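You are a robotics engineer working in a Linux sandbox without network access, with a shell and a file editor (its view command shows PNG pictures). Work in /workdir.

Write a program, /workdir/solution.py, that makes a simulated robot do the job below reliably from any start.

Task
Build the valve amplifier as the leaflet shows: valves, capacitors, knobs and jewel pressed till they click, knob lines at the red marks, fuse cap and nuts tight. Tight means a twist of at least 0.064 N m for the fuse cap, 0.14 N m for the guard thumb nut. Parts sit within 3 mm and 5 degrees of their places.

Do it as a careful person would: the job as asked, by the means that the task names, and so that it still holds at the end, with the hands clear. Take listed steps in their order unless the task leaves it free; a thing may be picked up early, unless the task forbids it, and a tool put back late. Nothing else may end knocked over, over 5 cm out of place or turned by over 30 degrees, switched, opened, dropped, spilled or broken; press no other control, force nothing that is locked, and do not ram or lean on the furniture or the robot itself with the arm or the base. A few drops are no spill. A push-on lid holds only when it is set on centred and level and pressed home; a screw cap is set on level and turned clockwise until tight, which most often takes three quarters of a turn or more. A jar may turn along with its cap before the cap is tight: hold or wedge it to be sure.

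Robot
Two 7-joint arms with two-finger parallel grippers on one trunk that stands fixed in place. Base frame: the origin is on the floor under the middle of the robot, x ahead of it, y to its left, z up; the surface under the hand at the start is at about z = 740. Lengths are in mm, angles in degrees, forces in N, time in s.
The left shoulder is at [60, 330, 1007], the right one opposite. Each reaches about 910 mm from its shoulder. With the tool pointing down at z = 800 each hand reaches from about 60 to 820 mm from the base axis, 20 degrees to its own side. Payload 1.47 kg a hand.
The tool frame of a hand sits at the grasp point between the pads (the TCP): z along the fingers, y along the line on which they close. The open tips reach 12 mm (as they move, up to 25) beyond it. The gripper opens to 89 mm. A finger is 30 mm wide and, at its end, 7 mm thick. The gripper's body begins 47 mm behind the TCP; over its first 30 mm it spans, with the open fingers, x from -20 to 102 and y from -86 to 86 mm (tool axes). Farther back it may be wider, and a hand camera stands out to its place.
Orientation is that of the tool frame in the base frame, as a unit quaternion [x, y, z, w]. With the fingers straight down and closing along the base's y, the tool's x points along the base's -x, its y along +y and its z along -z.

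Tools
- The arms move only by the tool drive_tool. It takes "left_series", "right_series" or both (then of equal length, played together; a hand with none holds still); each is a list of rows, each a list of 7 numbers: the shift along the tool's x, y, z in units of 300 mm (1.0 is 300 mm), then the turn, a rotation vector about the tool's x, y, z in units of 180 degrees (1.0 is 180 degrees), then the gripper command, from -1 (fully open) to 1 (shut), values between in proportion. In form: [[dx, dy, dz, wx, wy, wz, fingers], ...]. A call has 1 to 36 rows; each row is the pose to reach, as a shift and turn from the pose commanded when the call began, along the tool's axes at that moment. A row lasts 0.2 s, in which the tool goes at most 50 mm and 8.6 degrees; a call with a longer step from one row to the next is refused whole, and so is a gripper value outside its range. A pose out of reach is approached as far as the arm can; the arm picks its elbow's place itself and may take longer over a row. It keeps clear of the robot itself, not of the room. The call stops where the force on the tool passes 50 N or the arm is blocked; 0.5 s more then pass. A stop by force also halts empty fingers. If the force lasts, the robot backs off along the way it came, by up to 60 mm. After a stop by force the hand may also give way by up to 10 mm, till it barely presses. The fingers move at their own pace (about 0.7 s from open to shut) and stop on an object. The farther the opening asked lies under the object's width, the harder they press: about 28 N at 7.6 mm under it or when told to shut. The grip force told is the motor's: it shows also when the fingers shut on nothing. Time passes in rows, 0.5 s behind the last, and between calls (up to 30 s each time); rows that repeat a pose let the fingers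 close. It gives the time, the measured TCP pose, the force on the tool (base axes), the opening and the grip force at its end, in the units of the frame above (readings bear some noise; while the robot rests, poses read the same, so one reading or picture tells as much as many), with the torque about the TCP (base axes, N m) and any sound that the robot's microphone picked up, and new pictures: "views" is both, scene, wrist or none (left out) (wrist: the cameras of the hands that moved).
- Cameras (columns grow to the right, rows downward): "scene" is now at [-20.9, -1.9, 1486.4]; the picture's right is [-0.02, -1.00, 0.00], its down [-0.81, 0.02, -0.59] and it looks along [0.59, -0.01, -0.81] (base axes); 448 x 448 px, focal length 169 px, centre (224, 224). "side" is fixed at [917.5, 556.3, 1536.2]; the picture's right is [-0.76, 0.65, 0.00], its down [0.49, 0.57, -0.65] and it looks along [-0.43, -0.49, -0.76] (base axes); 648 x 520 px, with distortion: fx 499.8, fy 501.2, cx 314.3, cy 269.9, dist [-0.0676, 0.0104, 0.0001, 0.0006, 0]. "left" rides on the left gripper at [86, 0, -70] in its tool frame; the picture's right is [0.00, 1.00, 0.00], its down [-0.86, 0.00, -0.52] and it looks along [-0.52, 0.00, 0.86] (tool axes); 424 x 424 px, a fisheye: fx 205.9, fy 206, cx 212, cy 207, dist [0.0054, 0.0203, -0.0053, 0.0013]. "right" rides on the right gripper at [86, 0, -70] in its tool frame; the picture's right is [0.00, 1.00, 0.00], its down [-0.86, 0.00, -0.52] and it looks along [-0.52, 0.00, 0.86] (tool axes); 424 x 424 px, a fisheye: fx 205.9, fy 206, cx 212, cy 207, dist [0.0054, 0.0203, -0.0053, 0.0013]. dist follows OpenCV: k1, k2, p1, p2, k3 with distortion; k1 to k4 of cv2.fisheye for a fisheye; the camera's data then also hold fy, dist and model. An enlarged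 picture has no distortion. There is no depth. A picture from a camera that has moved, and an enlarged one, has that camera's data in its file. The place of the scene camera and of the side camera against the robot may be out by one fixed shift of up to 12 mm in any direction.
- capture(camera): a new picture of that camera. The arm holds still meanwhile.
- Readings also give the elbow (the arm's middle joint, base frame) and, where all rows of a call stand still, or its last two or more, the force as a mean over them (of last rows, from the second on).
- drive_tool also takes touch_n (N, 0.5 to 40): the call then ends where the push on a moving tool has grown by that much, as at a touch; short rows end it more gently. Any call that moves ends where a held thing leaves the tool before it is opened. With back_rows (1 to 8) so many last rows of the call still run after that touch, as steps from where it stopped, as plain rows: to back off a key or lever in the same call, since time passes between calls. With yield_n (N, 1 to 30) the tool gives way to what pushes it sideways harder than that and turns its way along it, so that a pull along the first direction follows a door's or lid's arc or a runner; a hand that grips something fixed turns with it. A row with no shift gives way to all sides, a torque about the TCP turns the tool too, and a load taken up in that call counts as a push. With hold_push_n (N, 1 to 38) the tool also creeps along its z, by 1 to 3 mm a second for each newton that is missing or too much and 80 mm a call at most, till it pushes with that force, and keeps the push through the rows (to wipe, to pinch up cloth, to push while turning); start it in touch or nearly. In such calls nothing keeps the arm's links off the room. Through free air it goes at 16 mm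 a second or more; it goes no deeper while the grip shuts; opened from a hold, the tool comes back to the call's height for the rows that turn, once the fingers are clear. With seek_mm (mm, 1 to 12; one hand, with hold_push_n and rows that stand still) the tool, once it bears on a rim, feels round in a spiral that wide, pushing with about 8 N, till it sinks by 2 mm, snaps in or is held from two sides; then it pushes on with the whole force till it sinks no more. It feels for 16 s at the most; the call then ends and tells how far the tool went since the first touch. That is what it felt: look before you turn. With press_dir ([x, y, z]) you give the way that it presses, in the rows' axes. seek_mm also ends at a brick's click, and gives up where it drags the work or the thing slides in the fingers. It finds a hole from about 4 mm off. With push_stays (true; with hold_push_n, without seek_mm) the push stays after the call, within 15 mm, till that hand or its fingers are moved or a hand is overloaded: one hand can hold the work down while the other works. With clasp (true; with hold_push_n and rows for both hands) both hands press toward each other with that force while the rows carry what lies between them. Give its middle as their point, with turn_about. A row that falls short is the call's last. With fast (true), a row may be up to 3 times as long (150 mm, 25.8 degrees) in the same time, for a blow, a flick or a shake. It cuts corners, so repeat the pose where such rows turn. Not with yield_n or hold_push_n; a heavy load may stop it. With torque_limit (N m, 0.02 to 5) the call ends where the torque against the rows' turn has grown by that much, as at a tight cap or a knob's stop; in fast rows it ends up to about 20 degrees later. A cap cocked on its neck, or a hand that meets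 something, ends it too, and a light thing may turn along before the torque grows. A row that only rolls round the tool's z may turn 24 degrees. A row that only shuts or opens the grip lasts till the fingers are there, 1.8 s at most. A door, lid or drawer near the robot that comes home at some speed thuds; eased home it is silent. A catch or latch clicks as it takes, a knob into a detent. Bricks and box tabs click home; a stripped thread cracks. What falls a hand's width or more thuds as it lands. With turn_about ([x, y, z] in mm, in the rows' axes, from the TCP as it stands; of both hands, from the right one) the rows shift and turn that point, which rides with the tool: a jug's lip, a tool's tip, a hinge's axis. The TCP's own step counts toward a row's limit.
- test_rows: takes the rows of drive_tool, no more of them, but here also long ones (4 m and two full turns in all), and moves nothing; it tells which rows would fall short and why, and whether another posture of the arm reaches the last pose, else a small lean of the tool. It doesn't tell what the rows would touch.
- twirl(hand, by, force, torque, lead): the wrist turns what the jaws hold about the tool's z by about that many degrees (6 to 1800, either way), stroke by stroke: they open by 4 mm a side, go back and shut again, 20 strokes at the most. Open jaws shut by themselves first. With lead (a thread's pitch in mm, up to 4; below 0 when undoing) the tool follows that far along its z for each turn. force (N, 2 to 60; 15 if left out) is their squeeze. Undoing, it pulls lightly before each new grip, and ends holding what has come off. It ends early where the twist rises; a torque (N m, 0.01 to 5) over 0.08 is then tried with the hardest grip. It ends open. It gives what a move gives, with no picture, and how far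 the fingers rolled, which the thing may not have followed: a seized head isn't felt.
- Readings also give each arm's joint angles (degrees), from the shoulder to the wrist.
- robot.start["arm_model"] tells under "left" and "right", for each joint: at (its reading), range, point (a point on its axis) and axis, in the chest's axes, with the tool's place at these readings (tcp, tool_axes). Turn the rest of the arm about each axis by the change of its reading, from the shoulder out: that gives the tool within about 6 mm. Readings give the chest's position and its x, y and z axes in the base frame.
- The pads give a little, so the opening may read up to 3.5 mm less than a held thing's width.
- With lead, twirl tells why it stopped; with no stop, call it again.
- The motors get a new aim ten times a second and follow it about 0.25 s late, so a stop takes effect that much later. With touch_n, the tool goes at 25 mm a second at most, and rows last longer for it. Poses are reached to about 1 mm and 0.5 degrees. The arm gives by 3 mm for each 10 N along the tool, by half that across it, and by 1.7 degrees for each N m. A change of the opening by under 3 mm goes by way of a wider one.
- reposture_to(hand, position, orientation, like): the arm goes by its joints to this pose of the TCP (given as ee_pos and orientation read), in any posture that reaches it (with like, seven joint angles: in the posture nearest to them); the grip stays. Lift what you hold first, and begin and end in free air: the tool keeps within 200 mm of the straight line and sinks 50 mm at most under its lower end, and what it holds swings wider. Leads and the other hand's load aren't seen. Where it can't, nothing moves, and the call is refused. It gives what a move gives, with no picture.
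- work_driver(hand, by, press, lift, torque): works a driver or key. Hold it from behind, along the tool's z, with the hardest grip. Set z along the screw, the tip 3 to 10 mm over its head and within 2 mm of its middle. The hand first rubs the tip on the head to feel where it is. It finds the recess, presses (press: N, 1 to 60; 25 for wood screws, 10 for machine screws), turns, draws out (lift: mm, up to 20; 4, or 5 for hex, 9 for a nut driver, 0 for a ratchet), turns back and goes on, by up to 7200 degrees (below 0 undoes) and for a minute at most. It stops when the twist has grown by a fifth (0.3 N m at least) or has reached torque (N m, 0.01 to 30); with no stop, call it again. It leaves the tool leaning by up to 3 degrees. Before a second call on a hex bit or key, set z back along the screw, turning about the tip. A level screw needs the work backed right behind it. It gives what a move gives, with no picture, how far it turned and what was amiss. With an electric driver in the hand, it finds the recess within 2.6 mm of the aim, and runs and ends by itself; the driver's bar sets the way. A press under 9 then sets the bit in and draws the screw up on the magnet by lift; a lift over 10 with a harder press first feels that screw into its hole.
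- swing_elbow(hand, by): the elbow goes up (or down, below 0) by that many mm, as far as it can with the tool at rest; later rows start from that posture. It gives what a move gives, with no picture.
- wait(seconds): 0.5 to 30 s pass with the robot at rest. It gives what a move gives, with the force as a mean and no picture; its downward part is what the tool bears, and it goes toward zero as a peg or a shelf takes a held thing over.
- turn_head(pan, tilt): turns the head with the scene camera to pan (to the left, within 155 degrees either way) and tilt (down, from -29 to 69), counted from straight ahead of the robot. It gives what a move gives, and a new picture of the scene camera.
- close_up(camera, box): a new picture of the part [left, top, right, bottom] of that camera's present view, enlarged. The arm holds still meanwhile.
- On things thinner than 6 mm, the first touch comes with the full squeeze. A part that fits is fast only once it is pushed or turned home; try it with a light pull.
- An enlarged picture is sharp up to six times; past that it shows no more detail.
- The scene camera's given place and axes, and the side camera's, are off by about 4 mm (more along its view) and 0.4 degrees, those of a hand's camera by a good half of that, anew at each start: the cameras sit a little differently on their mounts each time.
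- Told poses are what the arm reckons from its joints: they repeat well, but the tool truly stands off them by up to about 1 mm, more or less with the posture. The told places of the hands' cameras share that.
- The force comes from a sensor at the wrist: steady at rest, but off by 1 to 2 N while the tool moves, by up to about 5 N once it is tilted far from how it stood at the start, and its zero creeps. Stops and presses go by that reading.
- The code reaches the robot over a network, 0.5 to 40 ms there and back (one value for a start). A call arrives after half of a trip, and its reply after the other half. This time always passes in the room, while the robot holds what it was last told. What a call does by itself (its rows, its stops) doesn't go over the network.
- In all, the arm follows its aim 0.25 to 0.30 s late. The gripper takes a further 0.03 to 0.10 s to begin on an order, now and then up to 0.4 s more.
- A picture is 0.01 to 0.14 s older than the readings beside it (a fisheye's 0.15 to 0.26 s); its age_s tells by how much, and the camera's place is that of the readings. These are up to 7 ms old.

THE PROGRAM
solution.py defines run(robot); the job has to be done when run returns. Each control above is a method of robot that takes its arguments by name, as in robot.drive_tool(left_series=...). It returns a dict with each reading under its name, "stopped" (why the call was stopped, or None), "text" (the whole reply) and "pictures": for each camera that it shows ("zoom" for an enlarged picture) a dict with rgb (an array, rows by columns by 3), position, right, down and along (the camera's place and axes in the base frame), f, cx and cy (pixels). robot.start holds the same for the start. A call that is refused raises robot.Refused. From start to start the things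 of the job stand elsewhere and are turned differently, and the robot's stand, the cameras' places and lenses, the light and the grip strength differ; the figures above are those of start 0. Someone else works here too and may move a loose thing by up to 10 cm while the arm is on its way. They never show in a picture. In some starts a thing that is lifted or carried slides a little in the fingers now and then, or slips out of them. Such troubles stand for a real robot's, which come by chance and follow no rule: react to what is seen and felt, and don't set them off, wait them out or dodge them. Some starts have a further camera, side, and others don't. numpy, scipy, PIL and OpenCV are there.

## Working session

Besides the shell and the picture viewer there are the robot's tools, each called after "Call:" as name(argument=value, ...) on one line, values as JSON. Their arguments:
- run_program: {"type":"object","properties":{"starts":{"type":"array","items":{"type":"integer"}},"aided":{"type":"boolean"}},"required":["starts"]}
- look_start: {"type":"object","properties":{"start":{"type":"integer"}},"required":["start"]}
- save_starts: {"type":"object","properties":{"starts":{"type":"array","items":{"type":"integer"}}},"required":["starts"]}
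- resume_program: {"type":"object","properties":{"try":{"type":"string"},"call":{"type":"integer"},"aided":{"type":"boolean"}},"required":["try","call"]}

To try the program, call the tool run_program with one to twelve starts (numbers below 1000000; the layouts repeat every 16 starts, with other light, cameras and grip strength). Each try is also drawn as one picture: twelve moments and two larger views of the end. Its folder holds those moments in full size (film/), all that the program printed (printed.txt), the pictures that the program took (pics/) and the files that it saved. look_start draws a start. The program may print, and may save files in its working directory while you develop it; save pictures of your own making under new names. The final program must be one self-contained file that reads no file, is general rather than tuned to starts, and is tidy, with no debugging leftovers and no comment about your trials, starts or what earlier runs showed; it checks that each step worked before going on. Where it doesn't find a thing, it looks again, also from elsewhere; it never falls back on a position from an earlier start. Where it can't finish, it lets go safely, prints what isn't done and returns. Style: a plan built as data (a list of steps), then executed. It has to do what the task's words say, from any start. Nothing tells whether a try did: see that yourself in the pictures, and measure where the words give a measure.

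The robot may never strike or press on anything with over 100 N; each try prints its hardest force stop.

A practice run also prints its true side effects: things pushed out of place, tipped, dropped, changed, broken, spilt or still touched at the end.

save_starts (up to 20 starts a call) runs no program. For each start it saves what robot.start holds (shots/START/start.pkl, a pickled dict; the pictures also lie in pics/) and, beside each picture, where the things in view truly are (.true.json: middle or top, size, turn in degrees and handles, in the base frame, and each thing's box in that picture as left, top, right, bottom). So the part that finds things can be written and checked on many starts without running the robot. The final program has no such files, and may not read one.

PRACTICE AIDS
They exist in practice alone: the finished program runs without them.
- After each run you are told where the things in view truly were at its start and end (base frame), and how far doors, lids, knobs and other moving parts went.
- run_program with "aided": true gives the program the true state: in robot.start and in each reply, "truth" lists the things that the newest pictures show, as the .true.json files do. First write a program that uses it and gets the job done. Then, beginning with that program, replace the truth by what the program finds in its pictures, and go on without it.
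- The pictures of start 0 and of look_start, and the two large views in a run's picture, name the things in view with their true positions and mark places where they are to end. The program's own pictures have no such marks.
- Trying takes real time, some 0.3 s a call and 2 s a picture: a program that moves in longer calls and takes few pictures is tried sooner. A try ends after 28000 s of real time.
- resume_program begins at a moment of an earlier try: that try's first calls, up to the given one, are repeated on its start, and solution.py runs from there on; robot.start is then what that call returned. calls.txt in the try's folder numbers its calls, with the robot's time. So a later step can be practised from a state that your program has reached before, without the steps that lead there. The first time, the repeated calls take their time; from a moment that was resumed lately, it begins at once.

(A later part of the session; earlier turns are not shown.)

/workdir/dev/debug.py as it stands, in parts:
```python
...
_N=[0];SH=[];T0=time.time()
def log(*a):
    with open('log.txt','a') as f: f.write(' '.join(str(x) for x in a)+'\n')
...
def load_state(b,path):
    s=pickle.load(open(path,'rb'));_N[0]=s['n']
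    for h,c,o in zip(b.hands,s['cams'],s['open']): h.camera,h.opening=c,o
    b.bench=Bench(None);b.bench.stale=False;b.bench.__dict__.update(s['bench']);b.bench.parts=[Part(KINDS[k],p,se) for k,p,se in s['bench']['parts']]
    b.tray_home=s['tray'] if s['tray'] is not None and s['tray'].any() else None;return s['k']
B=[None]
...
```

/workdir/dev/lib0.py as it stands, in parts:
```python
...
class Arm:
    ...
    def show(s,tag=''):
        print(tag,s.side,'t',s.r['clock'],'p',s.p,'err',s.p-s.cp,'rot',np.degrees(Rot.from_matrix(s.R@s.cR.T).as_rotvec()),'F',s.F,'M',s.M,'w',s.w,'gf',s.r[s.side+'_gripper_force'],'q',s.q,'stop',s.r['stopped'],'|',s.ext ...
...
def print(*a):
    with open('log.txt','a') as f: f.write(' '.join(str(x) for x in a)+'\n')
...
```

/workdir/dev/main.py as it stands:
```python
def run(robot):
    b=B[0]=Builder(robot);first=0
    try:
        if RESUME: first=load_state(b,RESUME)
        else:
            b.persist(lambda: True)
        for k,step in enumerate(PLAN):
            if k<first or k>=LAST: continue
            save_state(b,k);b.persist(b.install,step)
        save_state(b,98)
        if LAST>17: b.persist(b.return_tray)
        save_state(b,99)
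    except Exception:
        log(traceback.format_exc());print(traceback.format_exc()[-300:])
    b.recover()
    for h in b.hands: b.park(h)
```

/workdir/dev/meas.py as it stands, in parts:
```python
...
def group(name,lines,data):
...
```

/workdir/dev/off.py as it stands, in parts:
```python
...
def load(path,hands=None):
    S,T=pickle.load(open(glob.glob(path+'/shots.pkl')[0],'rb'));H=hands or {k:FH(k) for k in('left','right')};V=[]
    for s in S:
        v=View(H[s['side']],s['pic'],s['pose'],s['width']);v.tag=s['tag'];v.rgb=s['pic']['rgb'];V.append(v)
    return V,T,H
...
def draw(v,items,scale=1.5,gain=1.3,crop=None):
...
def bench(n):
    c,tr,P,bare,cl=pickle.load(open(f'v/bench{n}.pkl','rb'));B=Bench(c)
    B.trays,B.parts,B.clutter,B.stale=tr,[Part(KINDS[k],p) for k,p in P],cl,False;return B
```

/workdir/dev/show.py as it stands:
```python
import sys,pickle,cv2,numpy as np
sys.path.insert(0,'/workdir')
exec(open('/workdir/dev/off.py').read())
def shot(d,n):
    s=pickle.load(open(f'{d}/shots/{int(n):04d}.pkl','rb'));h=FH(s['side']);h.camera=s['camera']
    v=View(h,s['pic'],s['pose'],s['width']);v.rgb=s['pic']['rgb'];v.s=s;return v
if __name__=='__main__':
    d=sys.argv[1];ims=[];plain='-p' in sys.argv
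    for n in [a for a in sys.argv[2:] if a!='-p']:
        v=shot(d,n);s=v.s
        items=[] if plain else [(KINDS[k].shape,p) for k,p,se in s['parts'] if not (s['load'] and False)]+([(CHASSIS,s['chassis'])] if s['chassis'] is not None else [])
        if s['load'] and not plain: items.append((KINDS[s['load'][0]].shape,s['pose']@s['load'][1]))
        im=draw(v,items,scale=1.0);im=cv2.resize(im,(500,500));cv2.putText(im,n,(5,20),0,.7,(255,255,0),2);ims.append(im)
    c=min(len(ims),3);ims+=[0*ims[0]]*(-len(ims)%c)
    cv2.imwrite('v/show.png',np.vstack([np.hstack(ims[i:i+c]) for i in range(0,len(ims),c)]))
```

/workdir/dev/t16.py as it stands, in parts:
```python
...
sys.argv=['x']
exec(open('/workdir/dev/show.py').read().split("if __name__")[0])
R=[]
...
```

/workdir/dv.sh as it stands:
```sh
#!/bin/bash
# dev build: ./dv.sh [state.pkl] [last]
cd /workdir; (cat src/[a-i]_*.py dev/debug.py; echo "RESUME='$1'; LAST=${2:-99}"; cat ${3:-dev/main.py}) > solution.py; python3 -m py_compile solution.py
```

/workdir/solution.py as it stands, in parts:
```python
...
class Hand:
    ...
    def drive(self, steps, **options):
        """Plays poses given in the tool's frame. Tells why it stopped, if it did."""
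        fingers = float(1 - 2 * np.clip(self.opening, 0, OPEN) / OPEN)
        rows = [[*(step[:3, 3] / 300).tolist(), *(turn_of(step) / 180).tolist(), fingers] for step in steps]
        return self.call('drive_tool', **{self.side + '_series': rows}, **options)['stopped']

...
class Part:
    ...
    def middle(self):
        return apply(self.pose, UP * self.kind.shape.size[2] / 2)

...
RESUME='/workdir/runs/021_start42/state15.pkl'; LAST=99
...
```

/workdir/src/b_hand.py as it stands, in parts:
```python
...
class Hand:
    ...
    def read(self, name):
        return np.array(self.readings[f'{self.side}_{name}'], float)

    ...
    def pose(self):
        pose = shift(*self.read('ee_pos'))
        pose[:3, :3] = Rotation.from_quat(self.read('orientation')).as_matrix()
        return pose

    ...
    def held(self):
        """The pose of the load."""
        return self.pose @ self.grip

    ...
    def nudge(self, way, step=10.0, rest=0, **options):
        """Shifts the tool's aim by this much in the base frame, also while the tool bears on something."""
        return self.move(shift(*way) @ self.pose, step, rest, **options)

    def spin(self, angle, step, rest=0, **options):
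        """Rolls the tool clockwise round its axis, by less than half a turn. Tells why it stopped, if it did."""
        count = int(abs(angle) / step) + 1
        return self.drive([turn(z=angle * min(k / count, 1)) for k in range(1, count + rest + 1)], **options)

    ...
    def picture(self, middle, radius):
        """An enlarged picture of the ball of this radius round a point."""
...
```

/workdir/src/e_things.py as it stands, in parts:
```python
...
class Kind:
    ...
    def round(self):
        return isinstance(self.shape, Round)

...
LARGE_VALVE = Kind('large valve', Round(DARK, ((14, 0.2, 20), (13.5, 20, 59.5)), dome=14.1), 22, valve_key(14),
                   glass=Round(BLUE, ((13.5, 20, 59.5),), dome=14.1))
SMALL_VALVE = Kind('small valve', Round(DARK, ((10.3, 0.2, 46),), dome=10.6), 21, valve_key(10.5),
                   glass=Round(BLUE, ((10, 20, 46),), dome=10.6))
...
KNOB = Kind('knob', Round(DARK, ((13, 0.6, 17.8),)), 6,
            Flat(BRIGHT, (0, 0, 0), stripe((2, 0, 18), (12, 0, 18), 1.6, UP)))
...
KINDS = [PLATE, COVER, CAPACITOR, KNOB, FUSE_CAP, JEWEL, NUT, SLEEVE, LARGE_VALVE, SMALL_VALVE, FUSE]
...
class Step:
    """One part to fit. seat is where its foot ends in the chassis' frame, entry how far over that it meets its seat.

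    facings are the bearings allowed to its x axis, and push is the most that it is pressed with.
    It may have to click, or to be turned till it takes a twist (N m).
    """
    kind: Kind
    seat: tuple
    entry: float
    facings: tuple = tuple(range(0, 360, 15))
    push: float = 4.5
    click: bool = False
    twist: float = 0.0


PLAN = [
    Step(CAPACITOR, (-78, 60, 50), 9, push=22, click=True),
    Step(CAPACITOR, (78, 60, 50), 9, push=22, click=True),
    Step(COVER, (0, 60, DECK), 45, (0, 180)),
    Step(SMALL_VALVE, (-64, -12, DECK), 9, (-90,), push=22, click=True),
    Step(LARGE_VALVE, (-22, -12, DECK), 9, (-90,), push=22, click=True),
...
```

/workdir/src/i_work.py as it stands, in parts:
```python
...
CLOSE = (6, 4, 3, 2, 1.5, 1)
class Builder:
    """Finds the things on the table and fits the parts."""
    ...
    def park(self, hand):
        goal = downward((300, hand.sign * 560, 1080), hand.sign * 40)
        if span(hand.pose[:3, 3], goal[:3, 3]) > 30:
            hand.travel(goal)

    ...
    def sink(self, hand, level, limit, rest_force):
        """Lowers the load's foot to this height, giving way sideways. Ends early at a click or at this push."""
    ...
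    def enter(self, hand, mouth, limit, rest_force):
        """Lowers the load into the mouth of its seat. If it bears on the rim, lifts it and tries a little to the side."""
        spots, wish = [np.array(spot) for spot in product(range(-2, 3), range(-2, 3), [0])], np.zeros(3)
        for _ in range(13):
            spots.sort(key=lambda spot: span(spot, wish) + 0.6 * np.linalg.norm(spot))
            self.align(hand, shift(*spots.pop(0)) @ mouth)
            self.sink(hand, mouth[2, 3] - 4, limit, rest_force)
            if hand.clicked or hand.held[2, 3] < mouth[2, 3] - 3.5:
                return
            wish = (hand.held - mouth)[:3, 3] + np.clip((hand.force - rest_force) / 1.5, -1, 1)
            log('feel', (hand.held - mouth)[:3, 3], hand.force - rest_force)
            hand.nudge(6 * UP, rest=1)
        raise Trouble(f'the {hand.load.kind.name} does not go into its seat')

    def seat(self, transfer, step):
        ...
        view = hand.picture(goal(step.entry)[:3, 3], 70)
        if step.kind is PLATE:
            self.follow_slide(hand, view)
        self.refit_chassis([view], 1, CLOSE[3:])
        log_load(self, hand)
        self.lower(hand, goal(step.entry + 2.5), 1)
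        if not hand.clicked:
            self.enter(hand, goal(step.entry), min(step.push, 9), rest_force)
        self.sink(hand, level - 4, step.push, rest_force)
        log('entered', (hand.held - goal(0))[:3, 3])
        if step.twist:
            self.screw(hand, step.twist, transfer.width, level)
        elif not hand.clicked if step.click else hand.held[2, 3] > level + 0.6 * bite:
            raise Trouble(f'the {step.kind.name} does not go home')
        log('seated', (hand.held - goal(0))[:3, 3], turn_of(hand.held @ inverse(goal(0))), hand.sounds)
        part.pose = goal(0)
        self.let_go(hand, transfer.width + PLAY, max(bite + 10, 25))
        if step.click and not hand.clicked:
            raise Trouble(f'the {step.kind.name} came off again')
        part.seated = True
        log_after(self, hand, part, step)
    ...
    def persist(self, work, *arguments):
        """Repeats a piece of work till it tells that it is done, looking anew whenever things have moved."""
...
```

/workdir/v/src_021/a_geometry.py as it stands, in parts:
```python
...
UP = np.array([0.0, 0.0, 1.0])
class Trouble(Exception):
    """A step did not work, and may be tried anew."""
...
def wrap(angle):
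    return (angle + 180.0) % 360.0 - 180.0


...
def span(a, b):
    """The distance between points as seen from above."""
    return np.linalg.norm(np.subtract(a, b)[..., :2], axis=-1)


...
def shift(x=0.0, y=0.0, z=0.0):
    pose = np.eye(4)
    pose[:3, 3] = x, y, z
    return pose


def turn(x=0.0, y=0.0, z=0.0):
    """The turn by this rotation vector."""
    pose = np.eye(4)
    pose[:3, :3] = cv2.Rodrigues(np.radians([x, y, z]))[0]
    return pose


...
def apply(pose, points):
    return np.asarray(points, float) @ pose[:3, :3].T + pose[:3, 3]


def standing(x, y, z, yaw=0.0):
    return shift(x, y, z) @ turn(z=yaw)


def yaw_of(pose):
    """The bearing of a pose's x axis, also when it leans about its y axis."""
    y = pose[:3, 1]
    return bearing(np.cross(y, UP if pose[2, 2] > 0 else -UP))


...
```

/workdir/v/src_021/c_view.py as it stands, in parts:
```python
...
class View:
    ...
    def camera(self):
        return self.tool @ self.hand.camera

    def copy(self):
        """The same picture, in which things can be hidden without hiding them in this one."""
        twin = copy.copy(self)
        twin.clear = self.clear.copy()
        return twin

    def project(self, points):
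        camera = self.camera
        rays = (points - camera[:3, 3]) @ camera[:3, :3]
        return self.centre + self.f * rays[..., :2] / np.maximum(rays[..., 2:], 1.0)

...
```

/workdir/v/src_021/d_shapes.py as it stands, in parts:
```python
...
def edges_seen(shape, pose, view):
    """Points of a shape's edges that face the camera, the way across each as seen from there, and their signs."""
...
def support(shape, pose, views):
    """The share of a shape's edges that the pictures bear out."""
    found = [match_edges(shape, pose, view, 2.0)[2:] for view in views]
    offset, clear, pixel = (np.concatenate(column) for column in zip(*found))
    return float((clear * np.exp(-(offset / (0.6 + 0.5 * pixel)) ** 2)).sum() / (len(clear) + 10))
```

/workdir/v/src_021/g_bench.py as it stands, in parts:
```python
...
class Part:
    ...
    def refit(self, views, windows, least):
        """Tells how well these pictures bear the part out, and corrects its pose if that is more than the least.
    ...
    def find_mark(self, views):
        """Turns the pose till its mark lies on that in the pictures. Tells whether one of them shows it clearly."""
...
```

```bash
cd /workdir && python3 - <<'EOF'
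p='src/i_work.py';s=open(p).read()
old=s[s.index("            self.sink(hand, mouth[2, 3] - 4, limit, rest_force)"):s.index("        raise Trouble(f'the {hand.load.kind.name} does not go into its seat')")]
new='''            self.sink(hand, mouth[2, 3] - 4, 2, rest_force)
            touch = hand.held[2, 3]
            self.sink(hand, mouth[2, 3] - 4, limit, rest_force)
            if hand.clicked or hand.held[2, 3] < max(mouth[2, 3] - 3.5, touch - 2):
                return
            wish = (hand.held - mouth)[:3, 3] + np.clip((hand.force - rest_force) / 1.5, -1, 1)
            log('feel', (hand.held - mouth)[:3, 3], hand.force - rest_force)
            hand.nudge((4 + 0.7 * limit) * UP, rest=1)
'''
s=s.replace(old,new)
open(p,'w').write(s)
EOF
for d in runs/02[01]_start*; do grep -E "^(transfer|confirm last|   INHAND)" $d/log.txt | awk -v d=${d:5} '/^transfer/{k=$2" "$3} /^confirm last/{c=$0; sub(/.*\]/,"",c)} /INHAND/{y=$NF; if(y!="yaw" && (y>2.5||y<-2.5)) print d,k,c,"yaw",y}'; done; grep -h INHAND runs/021_start*/log.txt | awk '$NF!="yaw"{s+=$NF*$NF;n++} END{print n,sqrt(s/n)}'; grep -B32 "yaw 6.4" runs/021_start39/log.txt | grep -E "picture|confirm|transfer" | cut -c1-150
```

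```text
020_start32 large valve  -1.3 support 0.55 yaw 8.8
020_start32 large valve  -1.3 support 0.55 yaw 8.6
020_start33 small valve  0.5 support 0.65 yaw 165.2
020_start33 small valve  6.1 support 0.65 yaw -3.9
020_start34 small valve  -0.8 support 0.58 yaw 2.6
020_start36 large valve  0.2 support 0.59 yaw -4.7
020_start36 small valve  -0.1 support 0.41 yaw 172.9
020_start36 small valve  -0.2 support 0.67 yaw 65.7
020_start36 small valve  0.3 support 0.41 yaw 123.6
020_start37 large valve  1.0 support 0.5 yaw 2.8
021_start39 large valve  -0.3 support 0.5 yaw 6.4
021_start40 large valve  -0.7 support 0.52 yaw 3.2
021_start41 small valve  -0.9 support 0.59 yaw -3.0
021_start44 large valve  2.0 support 0.5 yaw -3.6
021_start45 small valve  -0.0 support 0.67 yaw -2.6
42 1.82294
   #315 picture
   #319 picture
confirm large valve [0.22 0.06 0.01] support 0.59 [ 756.58 -345.08  746.09]
   #322 picture
confirm large valve [0.05 0.03 0.02] support 0.57 [ 756.63 -345.05  746.11]
transfer large valve right True 9.0 lean 0 0 [553.2  -29.72 789.  ]
   #326 picture
confirm last large valve [0.22 0.24 0.05] -0.3 support 0.5
   #334 picture
   #337 picture
```

```bash
cd /workdir && cat > dev/t17.py <<'EOF'
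import sys,glob,re
A=sys.argv[1:];sys.argv=['x']
exec(open('/workdir/dev/show.py').read().split("if __name__")[0])
d=A[0];kind=KINDS[int(A[1])];ims=[]
V=[shot(d,n) for n in A[2:]]
s=V[-1].s;c=V[-1].tool[:3,3]
p=min([p for k,p,se in s['parts'] if KINDS[k] is kind],key=lambda p:span(p[:3,3],c))
t=min([t for t in s['truth'] if t['name'].endswith(kind.name)],key=lambda t:span(t['centre'],c))
print('est yaw',yaw_of(p),'true',t['yaw']-90)
for v in V:
    ang=np.arange(-20,21,2);print(np.round([support(kind.mark,p@turn(z=a),[v]) for a in ang],2))
    u=v.project(apply(p,(0,0,8))[None])[0];r=int(30*v.f/np.linalg.norm(v.camera[:3,3]-p[:3,3]))
    im=cv2.getRectSubPix(v.rgb[:,:,::-1].copy(),(2*r,2*r),tuple(u));k=500/(2*r);im=cv2.resize(im,(500,500),interpolation=cv2.INTER_CUBIC)
    for q in v.project(edges_seen(kind.mark,p,v)[0]): cv2.circle(im,tuple(((q-u+r)*k).astype(int)),2,(0,255,0),-1)
    ims.append(im)
cv2.imwrite('v/show.png',np.hstack(ims))
EOF
python3 dev/t17.py runs/021_start39 8 319 322 326
```

```text
est yaw 142.7868687363966 true -216.0
[0.01 0.   0.   0.   0.01 0.   0.   0.05 0.23 0.47 0.38 0.12 0.02 0.   0.   0.   0.   0.   0.   0.   0.01]
[0.   0.   0.   0.   0.   0.   0.   0.   0.02 0.13 0.39 0.48 0.23 0.05 0.01 0.   0.   0.   0.   0.   0.  ]
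[0.   0.   0.   0.   0.   0.   0.   0.45 0.42 0.24 0.06 0.01 0.   0.   0.   0.   0.   0.   0.   0.   0.  ]
```

View /workdir/v/show.png

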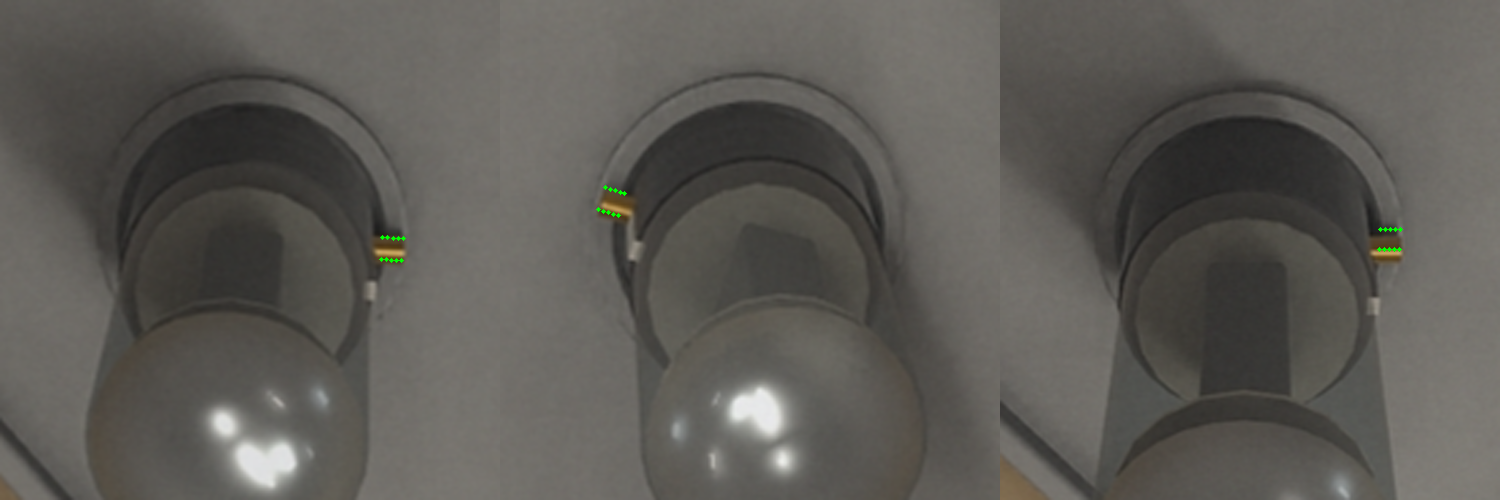

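```bash
cd /workdir && for d in runs/01[5-9]_start* runs/02[01]_start*; do grep -E "^(transfer|after|TROUBLE|   INHAND)" $d/log.txt 2>/dev/null | awk -v d=${d:5} '/^transfer/{k=$2" "$3;y=""} /INHAND/{y=$NF} /^(after|TROUBLE)/{if(k~/valve/ && y!="" && y!="yaw" && (y>2.4||y<-2.4|| (/^after/ && ($NF>2||$NF<-2)))) {s=$0; sub(/.*foot/,"",s); print d,k,"inhand",y,"->",s}}'; done; grep -n "picture" runs/021_start39/log.txt | sed -n 37,56p | tr '\n' ' '
```

```text
018_start20 small valve inhand -8.2 ->  49.0 tilt 1 yaw -6
018_start28 large valve inhand -12.8 -> TROUBLE the large valve does not go home
018_start28 large valve inhand 173.9 -> TROUBLE the large valve does not go home
018_start28 large valve inhand 3.3 ->  50.0 tilt 1 yaw 3
018_start28 small valve inhand 5.6 -> TROUBLE the small valve does not go into its seat
020_start32 large valve inhand 8.8 -> TROUBLE the large valve does not go home
020_start33 small valve inhand -3.9 ->  50.0 tilt 0 yaw -4
020_start36 large valve inhand -4.7 ->  49.0 tilt 1 yaw -4
020_start37 large valve inhand 2.8 ->  49.0 tilt 1 yaw 3
021_start39 large valve inhand 6.4 -> TROUBLE the large valve does not go home
021_start40 large valve inhand 3.2 ->  49.0 tilt 0 yaw 3
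021_start41 small valve inhand -3.0 ->  49.0 tilt 3 yaw -3
021_start44 large valve inhand -3.6 ->  50.0 tilt 1 yaw -4
021_start45 small valve inhand -2.6 ->  49.0 tilt 0 yaw -3
80:   #79 picture 81:   #80 picture 84:   #83 picture 85:   #84 picture 88:   #87 picture 89:   #88 picture 92:   #91 picture 93:   #92 picture 98:   #97 picture 99:   #98 picture 102:   #101 picture 103:   #102 picture 106:   #105 picture 107:   #106 picture 110:   #109 picture 111:   #110 picture 144:   #122 picture 147:   #125 picture 151:   #128 picture 156:   #131 picture 
```

```bash
cd /workdir && for d in runs/021_start3[89] runs/021_start4[0-4]; do grep -E "^(transfer|entered|aligned|   sink)" $d/log.txt | awk '/^transfer/{k=$2" "$3; o=""} /sink/{gsub(/[][]/," "); if($2!=p) o=o" "$2":"$5; p=$2} /^entered/{if(k~/valve/) print substr(k,1,1) substr(o,1,170)}'; done
```

```text
s 60.4:0. 59.4:-0.4 58.4:-0.1 56.7:0.4 55.8:2.5 55.3:3.2 55.1:5.5 54.1:5.7 53.7:7.4 53.2:9.4 52.7:11.1 49.2:8.5
l 60.3:-0.1 58.9:-0.4 57.8:-0.1 57.0:1.2 55.9:2.8 55.3:4.3 54.6:4.6 54.3:6.2 53.8:7.7 53.2:10. 52.8:10.7 49.8:8.
l 60.3:-0.1 59.0:-0.1 58.1:0.3 56.7:1.8 55.8:3.3 55.4:4.3 54.3:6.1 53.9:7.5 53.4:8.5 53.0:10.3 50.3:8.6
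s 60.9:0.4 59.7:0.5 57.7:0.7 56.9:0.9 55.6:3.1 55.2:4. 54.8:6.3 54.0:6.8 53.5:8.1 52.8:9.8 52.5:11.1 49.6:8.7
s 60.3:0. 59.1:0.1 58.2:1.4 57.2:2.7 56.4:4.7 56.3:4.7 55.6:6.6 55.3:6.8 54.4:8.9 54.2:10. 50.8:8.
l 61.0:0. 58.5:0. 57.8:0.6 56.7:2.1 55.6:3.1 55.3:4.3 54.6:6.5 54.5:6.6 54.3:10. 54.2:12.3 54.1:14.1 54.0:15.8 53.9:18.3 53.7:19.2 53.5:20.4 52.0:21.6 51.0:21.3 50.5:21.1 
l 59.9:-0.1 58.7:0.1 57.0:1. 56.5:2.2 55.4:3.9 54.6:5. 54.2:5.7 53.6:6.8 53.5:8.5 53.0:10.7 49.6:8.
l 60.3:0.1 59.3:0.1 58.3:0.1 56.5:1.8 55.9:3.3 55.6:4.7 54.2:6.4 54.0:7.6 53.7:8.8 53.2:9.8 50.7:8.1 49.1:8.6
s 60.8:-0.2 59.8:-0.2 57.6:0.1 56.8:1.6 55.9:2.6 55.4:3.5 54.8:4.9 54.1:6.4 53.7:7.8 53.0:9.3 52.5:10.8 49.5:7.7
s 60.6:0.2 59.3:0. 57.5:0.1 56.7:1.9 55.8:2.9 55.3:4. 54.8:5.5 53.6:6.6 53.5:8. 53.1:8.7 52.6:10.2 50.7:8. 48.6:8.
l 60.5:0.3 58.4:-0.1 57.5:1. 57.0:1.8 55.7:3.3 55.4:5.6 54.6:6.2 54.3:7. 53.6:9. 53.4:9.4 53.0:12.3 51.3:10.6 49.9:11.1
l 60.0:-0.1 58.8:0.1 57.9:0.4 56.8:2. 56.3:3.9 55.2:5. 55.1:5.3 54.1:7.2 53.6:8.4 53.1:10.2 52.7:10.6 49.1:8.4
s 60.4:0. 59.3:-0.1 57.6:0.7 57.2:1.6 56.0:2.7 55.3:5.1 54.4:6. 54.1:6.6 53.7:8.6 53.1:10.4 51.2:7.8 49.3:7.9
s 60.6:0.3 59.7:1.8 58.8:2.7 58.3:4.3 57.4:5.6 56.9:6.4 56.4:7.8 55.9:9.3 56.3:-1.7 56.4:-0.1 56.3:8.4 55.9:9.6 56.0:-1.3 56.2:6.6 55.9:10.3 55.8:-1.3 55.9:-0.8 55.5:10.2 
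l 60.2:0.1 59.1:0. 58.0:0. 56.6:2.3 55.8:3.6 55.5:4.9 54.2:6.3 53.7:8.1 53.4:9.3 52.9:10.5 50.3:7.8
l 60.2:-0.3 58.4:-0.4 57.6:0. 56.3:2.2 55.5:3.1 54.6:4.8 54.2:6.2 53.7:7.3 53.1:9.1 51.2:7.6 49.2:7.7
s 59.8:-0.3 58.6:-0.3 57.6:0.1 56.2:1.9 55.4:3.3 54.5:4.9 54.2:6.3 53.6:7.3 52.9:9.8 51.0:7.8 49.0:8.6
s 61.0:-0.2 59.3:0. 58.3:-0.3 57.0:1.7 56.1:2.5 55.6:4.4 55.4:5.4 54.4:7.3 53.9:7.5 53.6:9.5 53.4:10.3 49.3:8.2
l 60.3:0.1 59.3:0. 58.1:0.5 56.7:1.7 55.9:3. 55.5:4.6 54.6:5.8 54.2:6.5 54.1:7.9 53.3:9.6 52.6:10.9 49.7:7.6
l 60.6:0.1 59.0:-0.1 58.1:0.1 56.9:1.7 55.6:2.9 55.4:3.8 54.6:5.2 54.3:6.7 54.0:7.8 53.5:9. 53.3:10.6 49.9:8.
s 60.9:-0.1 58.5:0.1 57.8:0.2 56.9:1.6 56.0:2.7 55.4:4.5 54.3:5.4 54.2:6.3 53.6:7.9 53.1:9.3 52.8:10.5 49.3:8.
s 60.4:-0.2 58.9:0.2 57.1:0.3 56.6:1.5 56.1:2.8 56.0:5.1 54.1:5.9 53.8:7.8 53.2:8.1 52.8:10.3 52.6:11.2 49.7:8.3
l 60.2:0.1 59.0:0. 57.9:-0.3 56.4:1.7 55.6:2.9 55.1:4. 55.0:5.4 53.8:6.6 53.6:7.3 53.2:9. 53.0:10.4 49.5:8.7
l 60.4:0.4 59.2:0.4 58.1:0.3 56.7:2.4 55.9:3.5 55.5:4.8 54.3:6.3 54.2:6.5 54.0:7.5 52.9:9.7 52.8:11. 49.0:7.8
s 60.3:0.1 59.0:-0.3 58.0:-0.2 56.8:1.9 55.8:3. 55.4:4.8 55.0:5.1 54.3:5.9 53.8:7.6 53.3:9.8 53.1:9.9 50.0:8.3
s 60.2:-0.1 59.0:-0.2 57.7:0.7 57.2:1.6 56.1:3.1 55.6:4.1 54.9:5.6 54.5:6.9 54.1:8.3 53.6:9.7 53.1:10.7 49.8:8.1
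l 60.8:-0.3 59.6:-0.1 57.8:0.4 57.2:1.4 56.5:3. 56.0:3.5 55.4:6.1 54.1:7.3 53.9:8.4 53.5:9.4 53.2:10.9 51.2:10.6 50.0:10.6
l 61.2:0. 58.8:-0.1 57.9:0.3 57.1:1.7 56.3:3.2 56.2:5.7 56.1:6.3 54.3:6.7 54.0:7.9 53.3:9.7 53.1:10.3 49.5:7.8
s 60.2:0. 58.7:0.1 56.9:0.9 56.5:2. 56.2:3.9 56.1:6.7 55.9:7. 53.8:7.3 53.3:8.9 52.9:10.1 52.6:11. 49.2:7.8
```

```bash
cd /workdir && grep -E "^STATE (3|4|5|10) " runs/021_start42/log.txt; cat > dev/m_rock.py <<'EOF'
def truth_of(h,name):
    h.picture(h.pose[:3,3],50)
    t=min([t for t in pickle.load(open(f'shots/{_N[0]:04d}.pkl','rb'))['truth'] if t['name'].endswith(name)],key=lambda t:span(t['centre'],h.pose[:3,3]))
    log('TRUE',wrap(t['yaw']-yaw_of(B[0].bench.chassis)).round(1),t['tilt'],t['foot_top_z'],'hand yaw',round(yaw_of(h.pose),1),'M',h.read('moment'),h.force,h.sounds)
def run(robot):
    b=B[0]=Builder(robot);k=load_state(b,RESUME)
    old=b.let_go
    def let_go(hand,opening,depth):
        if hand.load and hand.clicked:
            name=hand.load.kind.name
            truth_of(hand,name)
            for a in (3,3,3,-9,-3,-3,-3,9):
                hand.spin(a,2,rest=2);truth_of(hand,name)
        old(hand,opening,depth)
    b.let_go=let_go
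    for step in PLAN[k:k+2]: b.persist(b.install,step)
    for h in b.hands: b.park(h)
EOF
./dv.sh /workdir/runs/021_start42/state3.pkl 99 dev/m_rock.py
```

```text
STATE 3 call 233 wall 425
STATE 4 call 274 wall 470
STATE 5 call 314 wall 517
STATE 10 call 559 wall 873
```

Call:
resume_program(try="021_start42", call=233, aided=true)

```text
start 42: the program ran to its end; ended at 446 s after 120 calls; force stops 0; side effects: none; picture: runs/024_start42/film.png
truly, at the start (base frame, mm): amplifier chassis middle [609.0, -10.0, 815.0], turned 163.0 degrees; guard plate middle [754.0, 316.0, 757.0], turned -87.0 degrees; transformer cover middle [668.0, 402.0, 771.0], turned -94.0 degrees; fuse middle [600.0, 224.0, 762.0], turned -87.0 degrees; spacer sleeve middle [675.0, 288.0, 788.0], turned -87.0 degrees; spacer sleeve middle [678.0, 228.0, 788.0], turned -87.0 degrees; fuse cap middle [572.0, 258.0, 757.0], turned -132.0 degrees; guard thumb nut middle [426.0, 356.0, 747.0], turned -30.0 degrees; guard thumb nut middle [465.0, 308.0, 747.0], turned 47.0 degrees; large valve middle [786.0, -178.0, 776.0], turned 97.0 degrees; small valve middle [651.0, -180.0, 767.0], turned 28.0 degrees; capacitor middle [633.0, -369.0, 773.0], turned 19.0 degrees; pointer knob middle [596.0, -264.0, 755.0], turned -70.0 degrees; large valve middle [879.0, -313.0, 776.0], turned 100.0 degrees; small valve middle [641.0, -309.0, 773.0], turned 137.0 degrees; capacitor middle [695.0, -444.0, 773.0], turned -145.0 degrees
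truly, at the end (base frame, mm): amplifier chassis middle [544.0, 7.0, 815.0], turned 153.0 degrees; guard plate middle [754.0, 316.0, 757.0], turned -87.0 degrees; transformer cover middle [517.0, -48.0, 814.0], turned -27.0 degrees; fuse middle [600.0, 224.0, 762.0], turned -87.0 degrees; spacer sleeve middle [675.0, 288.0, 788.0], turned -87.0 degrees; spacer sleeve middle [678.0, 228.0, 788.0], turned -87.0 degrees; fuse cap middle [572.0, 258.0, 757.0], turned -132.0 degrees; guard thumb nut middle [426.0, 356.0, 747.0], turned -30.0 degrees; guard thumb nut middle [465.0, 308.0, 747.0], turned 47.0 degrees; large valve middle [570.0, 9.0, 825.0], turned 150.0 degrees; small valve middle [651.0, -180.0, 767.0], turned 28.0 degrees; capacitor middle [586.0, -82.0, 819.0], turned -54.0 degrees; pointer knob middle [596.0, -264.0, 755.0], turned -70.0 degrees; large valve middle [879.0, -313.0, 776.0], turned 100.0 degrees; small valve middle [607.0, -10.0, 816.0], turned 151.0 degrees; capacitor middle [447.0, -11.0, 818.0], turned -172.0 degrees
```

```bash
cd /workdir && grep -E "^(TRUE|after|TROUBLE|   INHAND|feel)" runs/024_start42/log.txt | cut -c1-200
```

```text
   INHAND err [ 0.78 -1.47  1.26] tilt 0 0.2 yaw -1.2
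TRUE -1.8 1 [789.0, 844.0] hand yaw 2.9 M [-0.03 -0.03  0.  ] [-0.2 -0.2  8.8] ['heard: snap']
TRUE -4.8 0 [789.0, 844.0] hand yaw 0.2 M [-0.05 -0.07  0.1 ] [-0.3  0.8  8. ] ['heard: snap']
TRUE -6.8 0 [789.0, 844.0] hand yaw -2.6 M [-0.07 -0.01  0.19] [-0.2  0.8  8.1] ['heard: snap']
TRUE -7.8 0 [789.0, 844.0] hand yaw -5.7 M [ 0.02 -0.1   0.24] [0.9 1.7 7.3] ['heard: snap']
TRUE 1.2 0 [789.0, 844.0] hand yaw 2.8 M [-0.05 -0.07 -0.08] [0.4 0.3 7.8] ['heard: snap']
TRUE 4.2 0 [789.0, 844.0] hand yaw 5.6 M [-0.06 -0.05 -0.08] [-0.1  0.6  8.1] ['heard: snap']
TRUE 6.2 0 [789.0, 844.0] hand yaw 8.7 M [-0.04 -0.06 -0.13] [-0.2  0.7  8. ] ['heard: snap']
TRUE 7.2 0 [789.0, 844.0] hand yaw 11.4 M [-0.05 -0.04 -0.18] [-0.2  0.5  8.1] ['heard: snap']
TRUE -1.8 0 [789.0, 844.0] hand yaw 3.0 M [-0.06 -0.05  0.08] [0.2 0.2 8.1] ['heard: snap']
after support 0.39 TRUTH [-63.91 -13.7   76.  ] foot 49.0 tilt 0 yaw -2
   INHAND err [1.68 1.09 1.38] tilt 0 0.2 yaw 0.8
TRUE 0.1 1 [789.0, 862.0] hand yaw 123.2 M [ 0.02 -0.08  0.  ] [1.4 0.7 8.2] ['heard: snap']
TRUE -1.9 1 [789.0, 861.0] hand yaw 120.6 M [ 0.04 -0.03  0.09] [ 0.6 -0.5  8.8] ['heard: snap']
TRUE -3.9 1 [789.0, 861.0] hand yaw 117.8 M [ 0.   -0.12  0.24] [ 1.1 -0.5  8.6] ['heard: snap']
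TRUE -3.9 1 [789.0, 861.0] hand yaw 115.4 M [ 0.02 -0.09  0.31] [-0.8 -1.6  9.5] ['heard: snap']
TRUE 3.1 1 [789.0, 861.0] hand yaw 123.1 M [-0.04 -0.04 -0.2 ] [2.3 1.2 8.2] ['heard: snap']
TRUE 4.1 1 [789.0, 861.0] hand yaw 126.0 M [ 0.    0.05 -0.29] [1.3 0.1 8.6] ['heard: snap']
TRUE 4.1 1 [789.0, 861.0] hand yaw 128.6 M [-0.02  0.05 -0.34] [1.1 0.  9.1] ['heard: snap']
TRUE 4.1 1 [789.0, 861.0] hand yaw 131.6 M [ 0.   -0.01 -0.32] [1.9 0.4 7.1] ['heard: snap']
TRUE -2.9 1 [789.0, 861.0] hand yaw 124.0 M [-0.04 -0.17  0.15] [ 0.9 -1.5  7.7] ['heard: snap']
after support 0.45 TRUTH [-21.96 -14.2   85.  ] foot 49.0 tilt 1 yaw -3
```

```bash
cd /workdir
python3 - <<'EOF'
p='src/i_work.py';s=open(p).read()
s=s.replace('''        self.sink(hand, level - 4, step.push, rest_force)
''','''        self.sink(hand, level - 4, step.push, rest_force)
        if step.rock:
            hand.drive([turn(z=step.rock * way) for way in (0.5, 1, 1, 1, 0, -1, -1, -1, -1, 0, 1, 1, 1, 1, 0.5, 0, 0)])
            self.sink(hand, level - 4, step.push + 4, rest_force)
''')
open(p,'w').write(s)
p='src/e_things.py';s=open(p).read()
import re
s=re.sub(r"(Step\(SMALL_VALVE.*)push=22, click=True",r"\1push=16, rock=6, click=True",s)
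s=re.sub(r"(Step\(LARGE_VALVE.*)push=22, click=True",r"\1push=16, rock=4.5, click=True",s)
s=s.replace("    click: bool = False\n","    rock: float = 0.0\n    click: bool = False\n")
s=s.replace('''    It may have to click, or to be turned till it takes a twist (N m).
''','''    A valve is rocked by some degrees, so that its key finds the slot and the slot's walls turn it to the middle.
    A part may have to click, or to be turned till it takes a twist (N m).
''')
open(p,'w').write(s)
EOF
./dv.sh /workdir/runs/021_start42/state10.pkl 99 dev/m_rock.py; sed -i 's/PLAN\[k:k+2\]/PLAN[k:]/' solution.py
```

```text
(no output)
```

Call:
resume_program(try="021_start42", call=559, aided=true)

```text
start 42: the program ran to its end; ended at 1630 s after 447 calls; force stops 0; side effects: none; picture: runs/025_start42/film.png
truly, at the start (base frame, mm): amplifier chassis middle [609.0, -10.0, 815.0], turned 163.0 degrees; guard plate middle [754.0, 316.0, 757.0], turned -87.0 degrees; transformer cover middle [668.0, 402.0, 771.0], turned -94.0 degrees; fuse middle [600.0, 224.0, 762.0], turned -87.0 degrees; spacer sleeve middle [675.0, 288.0, 788.0], turned -87.0 degrees; spacer sleeve middle [678.0, 228.0, 788.0], turned -87.0 degrees; fuse cap middle [572.0, 258.0, 757.0], turned -132.0 degrees; guard thumb nut middle [426.0, 356.0, 747.0], turned -30.0 degrees; guard thumb nut middle [465.0, 308.0, 747.0], turned 47.0 degrees; large valve middle [786.0, -178.0, 776.0], turned 97.0 degrees; small valve middle [651.0, -180.0, 767.0], turned 28.0 degrees; capacitor middle [633.0, -369.0, 773.0], turned 19.0 degrees; pointer knob middle [596.0, -264.0, 755.0], turned -70.0 degrees; large valve middle [879.0, -313.0, 776.0], turned 100.0 degrees; small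 valve middle [641.0, -309.0, 773.0], turned 137.0 degrees; capacitor middle [695.0, -444.0, 773.0], turned -145.0 degrees
truly, at the end (base frame, mm): amplifier chassis middle [544.0, 7.0, 815.0], turned 153.0 degrees; guard plate middle [549.0, 17.0, 876.0], turned -27.0 degrees; transformer cover middle [517.0, -48.0, 814.0], turned -27.0 degrees; fuse middle [487.0, 114.0, 805.0], turned -25.0 degrees; spacer sleeve middle [649.0, -33.0, 831.0], turned -176.0 degrees; spacer sleeve middle [449.0, 68.0, 831.0], turned -92.0 degrees; fuse cap middle [487.0, 114.0, 814.0], turned 104.0 degrees; guard thumb nut middle [649.0, -34.0, 885.0], turned -44.0 degrees; guard thumb nut middle [450.0, 68.0, 885.0], turned -28.0 degrees; large valve middle [569.0, 8.0, 826.0], turned 154.0 degrees; small valve middle [493.0, 47.0, 817.0], turned 154.0 degrees; capacitor middle [586.0, -82.0, 819.0], turned -54.0 degrees; pointer knob middle [544.0, 85.0, 800.0], turned 151.0 degrees; large valve middle [530.0, 29.0, 825.0], turned 154.0 degrees; small valve middle [607.0, -10.0, 817.0], turned 151.0 degrees; capacitor middle [447.0, -12.0, 817.0], turned -172.0 degrees
```

```bash
cd /workdir && grep -E "^(TRUE|after|TROUBLE|   INHAND|feel|twist|slid|room)" runs/025_start42/log.txt | cut -c1-140
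```

```text
TRUE 137.0 0 [746.0, 764.0] hand yaw 62.7 M [-0.06 -0.09  0.01] [-2.5 -2.3  5. ] ['heard: snap']
TRUE 137.0 0 [746.0, 764.0] hand yaw 59.7 M [ 0.01 -0.08  0.02] [-2.6 -2.8  5.1] ['heard: snap']
TRUE 137.0 0 [746.0, 764.0] hand yaw 56.8 M [0.06 0.02 0.  ] [-2.7 -2.7  5. ] ['heard: snap']
TRUE 137.0 0 [746.0, 764.0] hand yaw 53.7 M [ 0.02 -0.03  0.02] [-2.2 -2.3  4.9] ['heard: snap']
TRUE 137.0 0 [746.0, 764.0] hand yaw 62.5 M [ 0.   -0.08 -0.04] [-1.7 -1.   4.5] ['heard: snap']
TRUE 137.0 0 [746.0, 764.0] hand yaw 65.6 M [-0.06 -0.13 -0.04] [-2.2 -0.8  4.4] ['heard: snap']
TRUE 137.0 0 [746.0, 764.0] hand yaw 68.5 M [ 0.01 -0.13 -0.02] [-2.9 -2.8  5.1] ['heard: snap']
TRUE 137.0 0 [746.0, 764.0] hand yaw 71.4 M [-0.02 -0.16 -0.01] [ 0.2 -0.4  3.3] ['heard: snap']
TRUE 137.0 0 [746.0, 764.0] hand yaw 62.8 M [-0.01 -0.06  0.01] [-0.3 -1.3  4.2] ['heard: snap']
after support 0.36
   INHAND err [-0.52  0.03  0.16] tilt 0 0.1 yaw -0.8
TRUE -0.8 0 [791.0, 809.0] hand yaw 92.8 M [ 0.   -0.22  0.01] [-2.5 -0.8  3.1] ['heard: snap']
TRUE -3.8 0 [791.0, 809.0] hand yaw 89.9 M [ 0.06 -0.31  0.02] [-1.2  2.2  2.7] ['heard: snap']
TRUE -6.8 0 [791.0, 809.0] hand yaw 86.8 M [ 0.05 -0.11  0.02] [-0.8  3.1  2.9] ['heard: snap']
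TRUE -9.8 0 [791.0, 809.0] hand yaw 84.0 M [ 0.05 -0.07  0.02] [-1.1  3.1  3.2] ['heard: snap']
TRUE -0.8 0 [791.0, 809.0] hand yaw 92.8 M [ 0.05 -0.17 -0.03] [-1.6  1.5  3.3] ['heard: snap']
TRUE 1.2 0 [791.0, 809.0] hand yaw 95.6 M [ 0.03 -0.08 -0.01] [-1.4  1.5  3.3] ['heard: snap']
TRUE 4.2 0 [791.0, 809.0] hand yaw 98.8 M [ 0.06 -0.1   0.  ] [-1.4  0.7  3.5] ['heard: snap']
TRUE 7.2 0 [791.0, 809.0] hand yaw 101.8 M [ 0.06 -0.06 -0.02] [-1.5  1.1  3.5] ['heard: snap']
TRUE -1.8 0 [791.0, 809.0] hand yaw 92.9 M [ 0.11 -0.07  0.01] [-0.8  2.6  2.9] ['heard: snap']
after support 0.43 TRUTH [ 35.16 -70.37  60.  ] foot 51.0 tilt 0 yaw -2
   INHAND err [ 1.01 -0.36 -0.6 ] tilt 1 0.3 yaw 
after support 0.39 TRUTH [-112.01  -13.6    91.  ] foot 49.0 tilt 0 yaw 31
   INHAND err [-0.04 -0.6   0.06] tilt 0 0.3 yaw 
after support 0.55 TRUTH [111.7  -13.03  91.  ] foot 49.0 tilt 0 yaw 115
   INHAND err [-0.47 -0.27  0.58] tilt 0 0.1 yaw 
after support 0.43 TRUTH [ -0.15 -12.78 136.  ] foot 134.0 tilt 0 yaw -180
   INHAND err [ 0.4  -0.18  0.  ] tilt 1 0.1 yaw 
room 80 90
twist 0.095 170 21.9 None
twist 0.095 170 22.3 None
twist 0.095 170 21.9 None
twist 0.095 170 21.9 None
twist 0.095 170 21.6 None
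twist 0.095 170 22.1 None
twist 0.095 170 22.2 None
twist 0.095 170 21.8 None
twist 0.095 170 21.6 None
twist 0.095 170 21.8 None
twist 0.095 170 21.5 None
twist 0.095 170 21.7 None
twist 0.095 49 21.4 stopped in row 9 (left hand): the torque grew by the amount asked; the commanded pose is now the measured one
twist 0.16 19 21.7 stopped in row 7 (left hand): the torque grew by the amount asked; the commanded pose is now the measured one
twist 0.205 25 21.9 stopped in row 10 (left hand): the torque grew by the amount asked; the commanded pose is now the measured one
after support 0.57 TRUTH [-112.66  -12.72  145.  ] foot 138.0 tilt 0 yaw 163
   INHAND err [-0.15 -0.49 -0.23] tilt 0 0.1 yaw 
room 80 90
twist 0.095 170 21.4 None
twist 0.095 170 21.6 None
twist 0.095 170 22.3 None
twist 0.095 170 22.1 None
twist 0.095 170 21.7 None
twist 0.095 170 21.9 None
twist 0.095 170 22.1 None
twist 0.095 170 21.4 None
twist 0.095 170 21.8 None
twist 0.095 170 21.7 None
twist 0.095 170 21.9 None
twist 0.095 170 21.5 None
twist 0.095 54 22.4 stopped in row 10 (left hand): the torque grew by the amount asked; the commanded pose is now the measured one
twist 0.16 9 21.6 stopped in row 4 (left hand): the torque grew by the amount asked; the commanded pose is now the measured one
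twist 0.205 10 21.7 stopped in row 5 (left hand): the torque grew by the amount asked; the commanded pose is now the measured one
after support 0.76 TRUTH [111.67 -12.94 145.  ] foot 138.0 tilt 0 yaw 179
```

```bash
cd /workdir && cat > dev/t18.py <<'EOF'
import sys,glob,re
sys.argv=['x']
exec(open('/workdir/dev/show.py').read().split("if __name__")[0])
ims=[]
for d in sorted(glob.glob('runs/02[01]_start*')):
    L=open(d+'/log.txt').read().splitlines();k=-1
    for i,l in enumerate(L):
        if l.startswith('STATE'): k=int(l.split()[1])
        if l.startswith('after') and k in (10,11):
            n=int(re.search(r'#(\d+)',L[i-1]).group(1));v=shot(d,n);ch=v.s['chassis']
            goal=ch@standing(*PLAN[k].seat,90)@shift(z=-1);p=Part(KNOB,goal)
            s=p.refit([v],CLOSE[3:],0.3);q=p.pose.copy();ok=p.find_mark([v]);p2=Part(KNOB,goal);ok2=p2.find_mark([v])
            print(d[5:],n,ok,round(wrap(yaw_of(p.pose)-yaw_of(goal)),1),'nofit',ok2,round(wrap(yaw_of(p2.pose)-yaw_of(goal)),1),round(s,2),np.round((q-goal)[:3,3],1),'|',l.split('yaw')[-1] if 'yaw' in l else '')
            if len(ims)<6: ims.append(cv2.resize(draw(v,[(KNOB.shape,p.pose),(KNOB.mark,p.pose)],1.0),(400,400)))
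cv2.imwrite('v/show.png',np.vstack([np.hstack(ims[:3]),np.hstack(ims[3:])]))
EOF
python3 dev/t18.py
```

```text
Traceback (most recent call last):
  File "/workdir/dev/t18.py", line 12, in <module>
    s=p.refit([v],CLOSE[3:],0.3);q=p.pose.copy();ok=p.find_mark([v]);p2=Part(KNOB,goal);ok2=p2.find_mark([v])
                  ^^^^^
NameError: name 'CLOSE' is not defined
```

View /workdir/v/show.png

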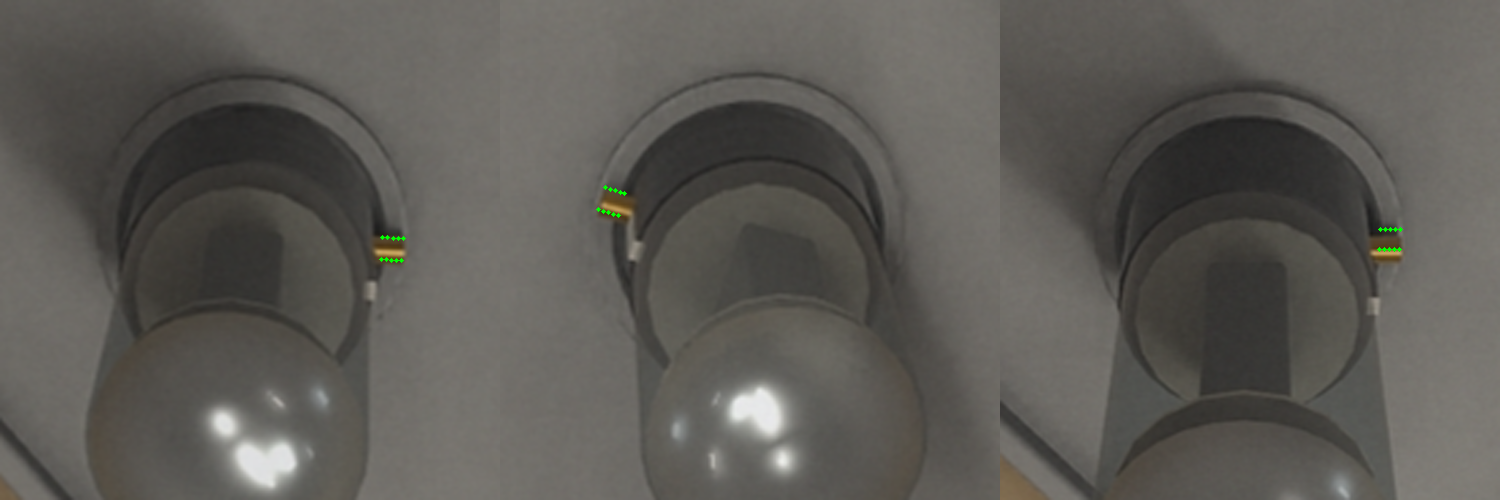

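```bash
cd /workdir && sed -i 's/CLOSE\[3:\]/(2,1.5,1)/' dev/t18.py && python3 dev/t18.py
```

```text
020_start32 669 True 0.2 nofit True 3.4 0.65 [-0.1 -0.6  0. ] | 
020_start32 704 True 2.6 nofit True 2.4 0.68 [ 0.7 -1.2  0. ] |  -0
020_start33 612 True -1.9 nofit True 1.2 0.7 [-0.1  0.4 -0. ] | 
020_start33 648 True 1.8 nofit True 3.1 0.68 [0.5 0.2 0. ] |  0
020_start34 936 True 0.3 nofit True 0.0 0.6 [ 0.4 -0.3  0. ] | 
020_start34 973 True 2.2 nofit True 0.8 0.61 [ 0.4 -0.1  0. ] |  0
020_start35 588 True 0.8 nofit True 0.8 0.67 [ 0.2 -0.6  0. ] |  1
020_start35 627 True 1.7 nofit True -0.9 0.66 [ 0.4 -0.2  0. ] |  -1
020_start37 834 True -2.6 nofit True -1.3 0.71 [ 0.1 -0.6  0. ] | 
020_start37 871 True 2.6 nofit True 3.8 0.71 [ 0.2 -0.7  0. ] |  -0
021_start38 632 True 4.9 nofit True 4.4 0.65 [0.4 0.1 0. ] |  -1
021_start38 672 True 0.7 nofit True -0.3 0.63 [ 0.1 -0.1  0. ] |  -0
021_start39 773 True -0.7 nofit True 0.5 0.65 [0.2 0.2 0. ] | 
021_start39 811 True 1.9 nofit True 3.2 0.71 [ 0.1 -0.3 -0. ] |  1
021_start40 561 True -1.4 nofit True 0.4 0.68 [ 0.2  0.2 -0. ] |  0
021_start40 599 True -0.2 nofit True -2.0 0.67 [-0.2 -0.   0. ] | 
021_start41 651 True -2.1 nofit True -0.3 0.74 [0.1 0.2 0. ] | 
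021_start41 689 True 1.3 nofit True 1.7 0.74 [ 0.5 -0.4  0. ] |  -0
021_start42 611 True -0.9 nofit True -0.3 0.58 [0.1 0.1 0. ] | 
021_start42 649 True 2.5 nofit True 0.3 0.68 [-0.4 -0.1 -0. ] |  -1
021_start43 631 True -2.7 nofit True -1.4 0.67 [ 0.1 -0.1 -0. ] | 
021_start43 669 True -5.4 nofit True -2.3 0.69 [ 0.3 -0.3  0. ] |  2
021_start44 731 True -0.6 nofit True 1.4 0.61 [ 0.1 -0.4  0. ] | 
021_start44 769 True 0.3 nofit True -0.4 0.62 [-0.   0.1 -0. ] |  -1
021_start45 676 True -1.2 nofit True 0.6 0.64 [-0.2  0.2 -0. ] | 
021_start45 714 True 0.3 nofit True 1.4 0.66 [0.5 0.1 0. ] |  -1
```

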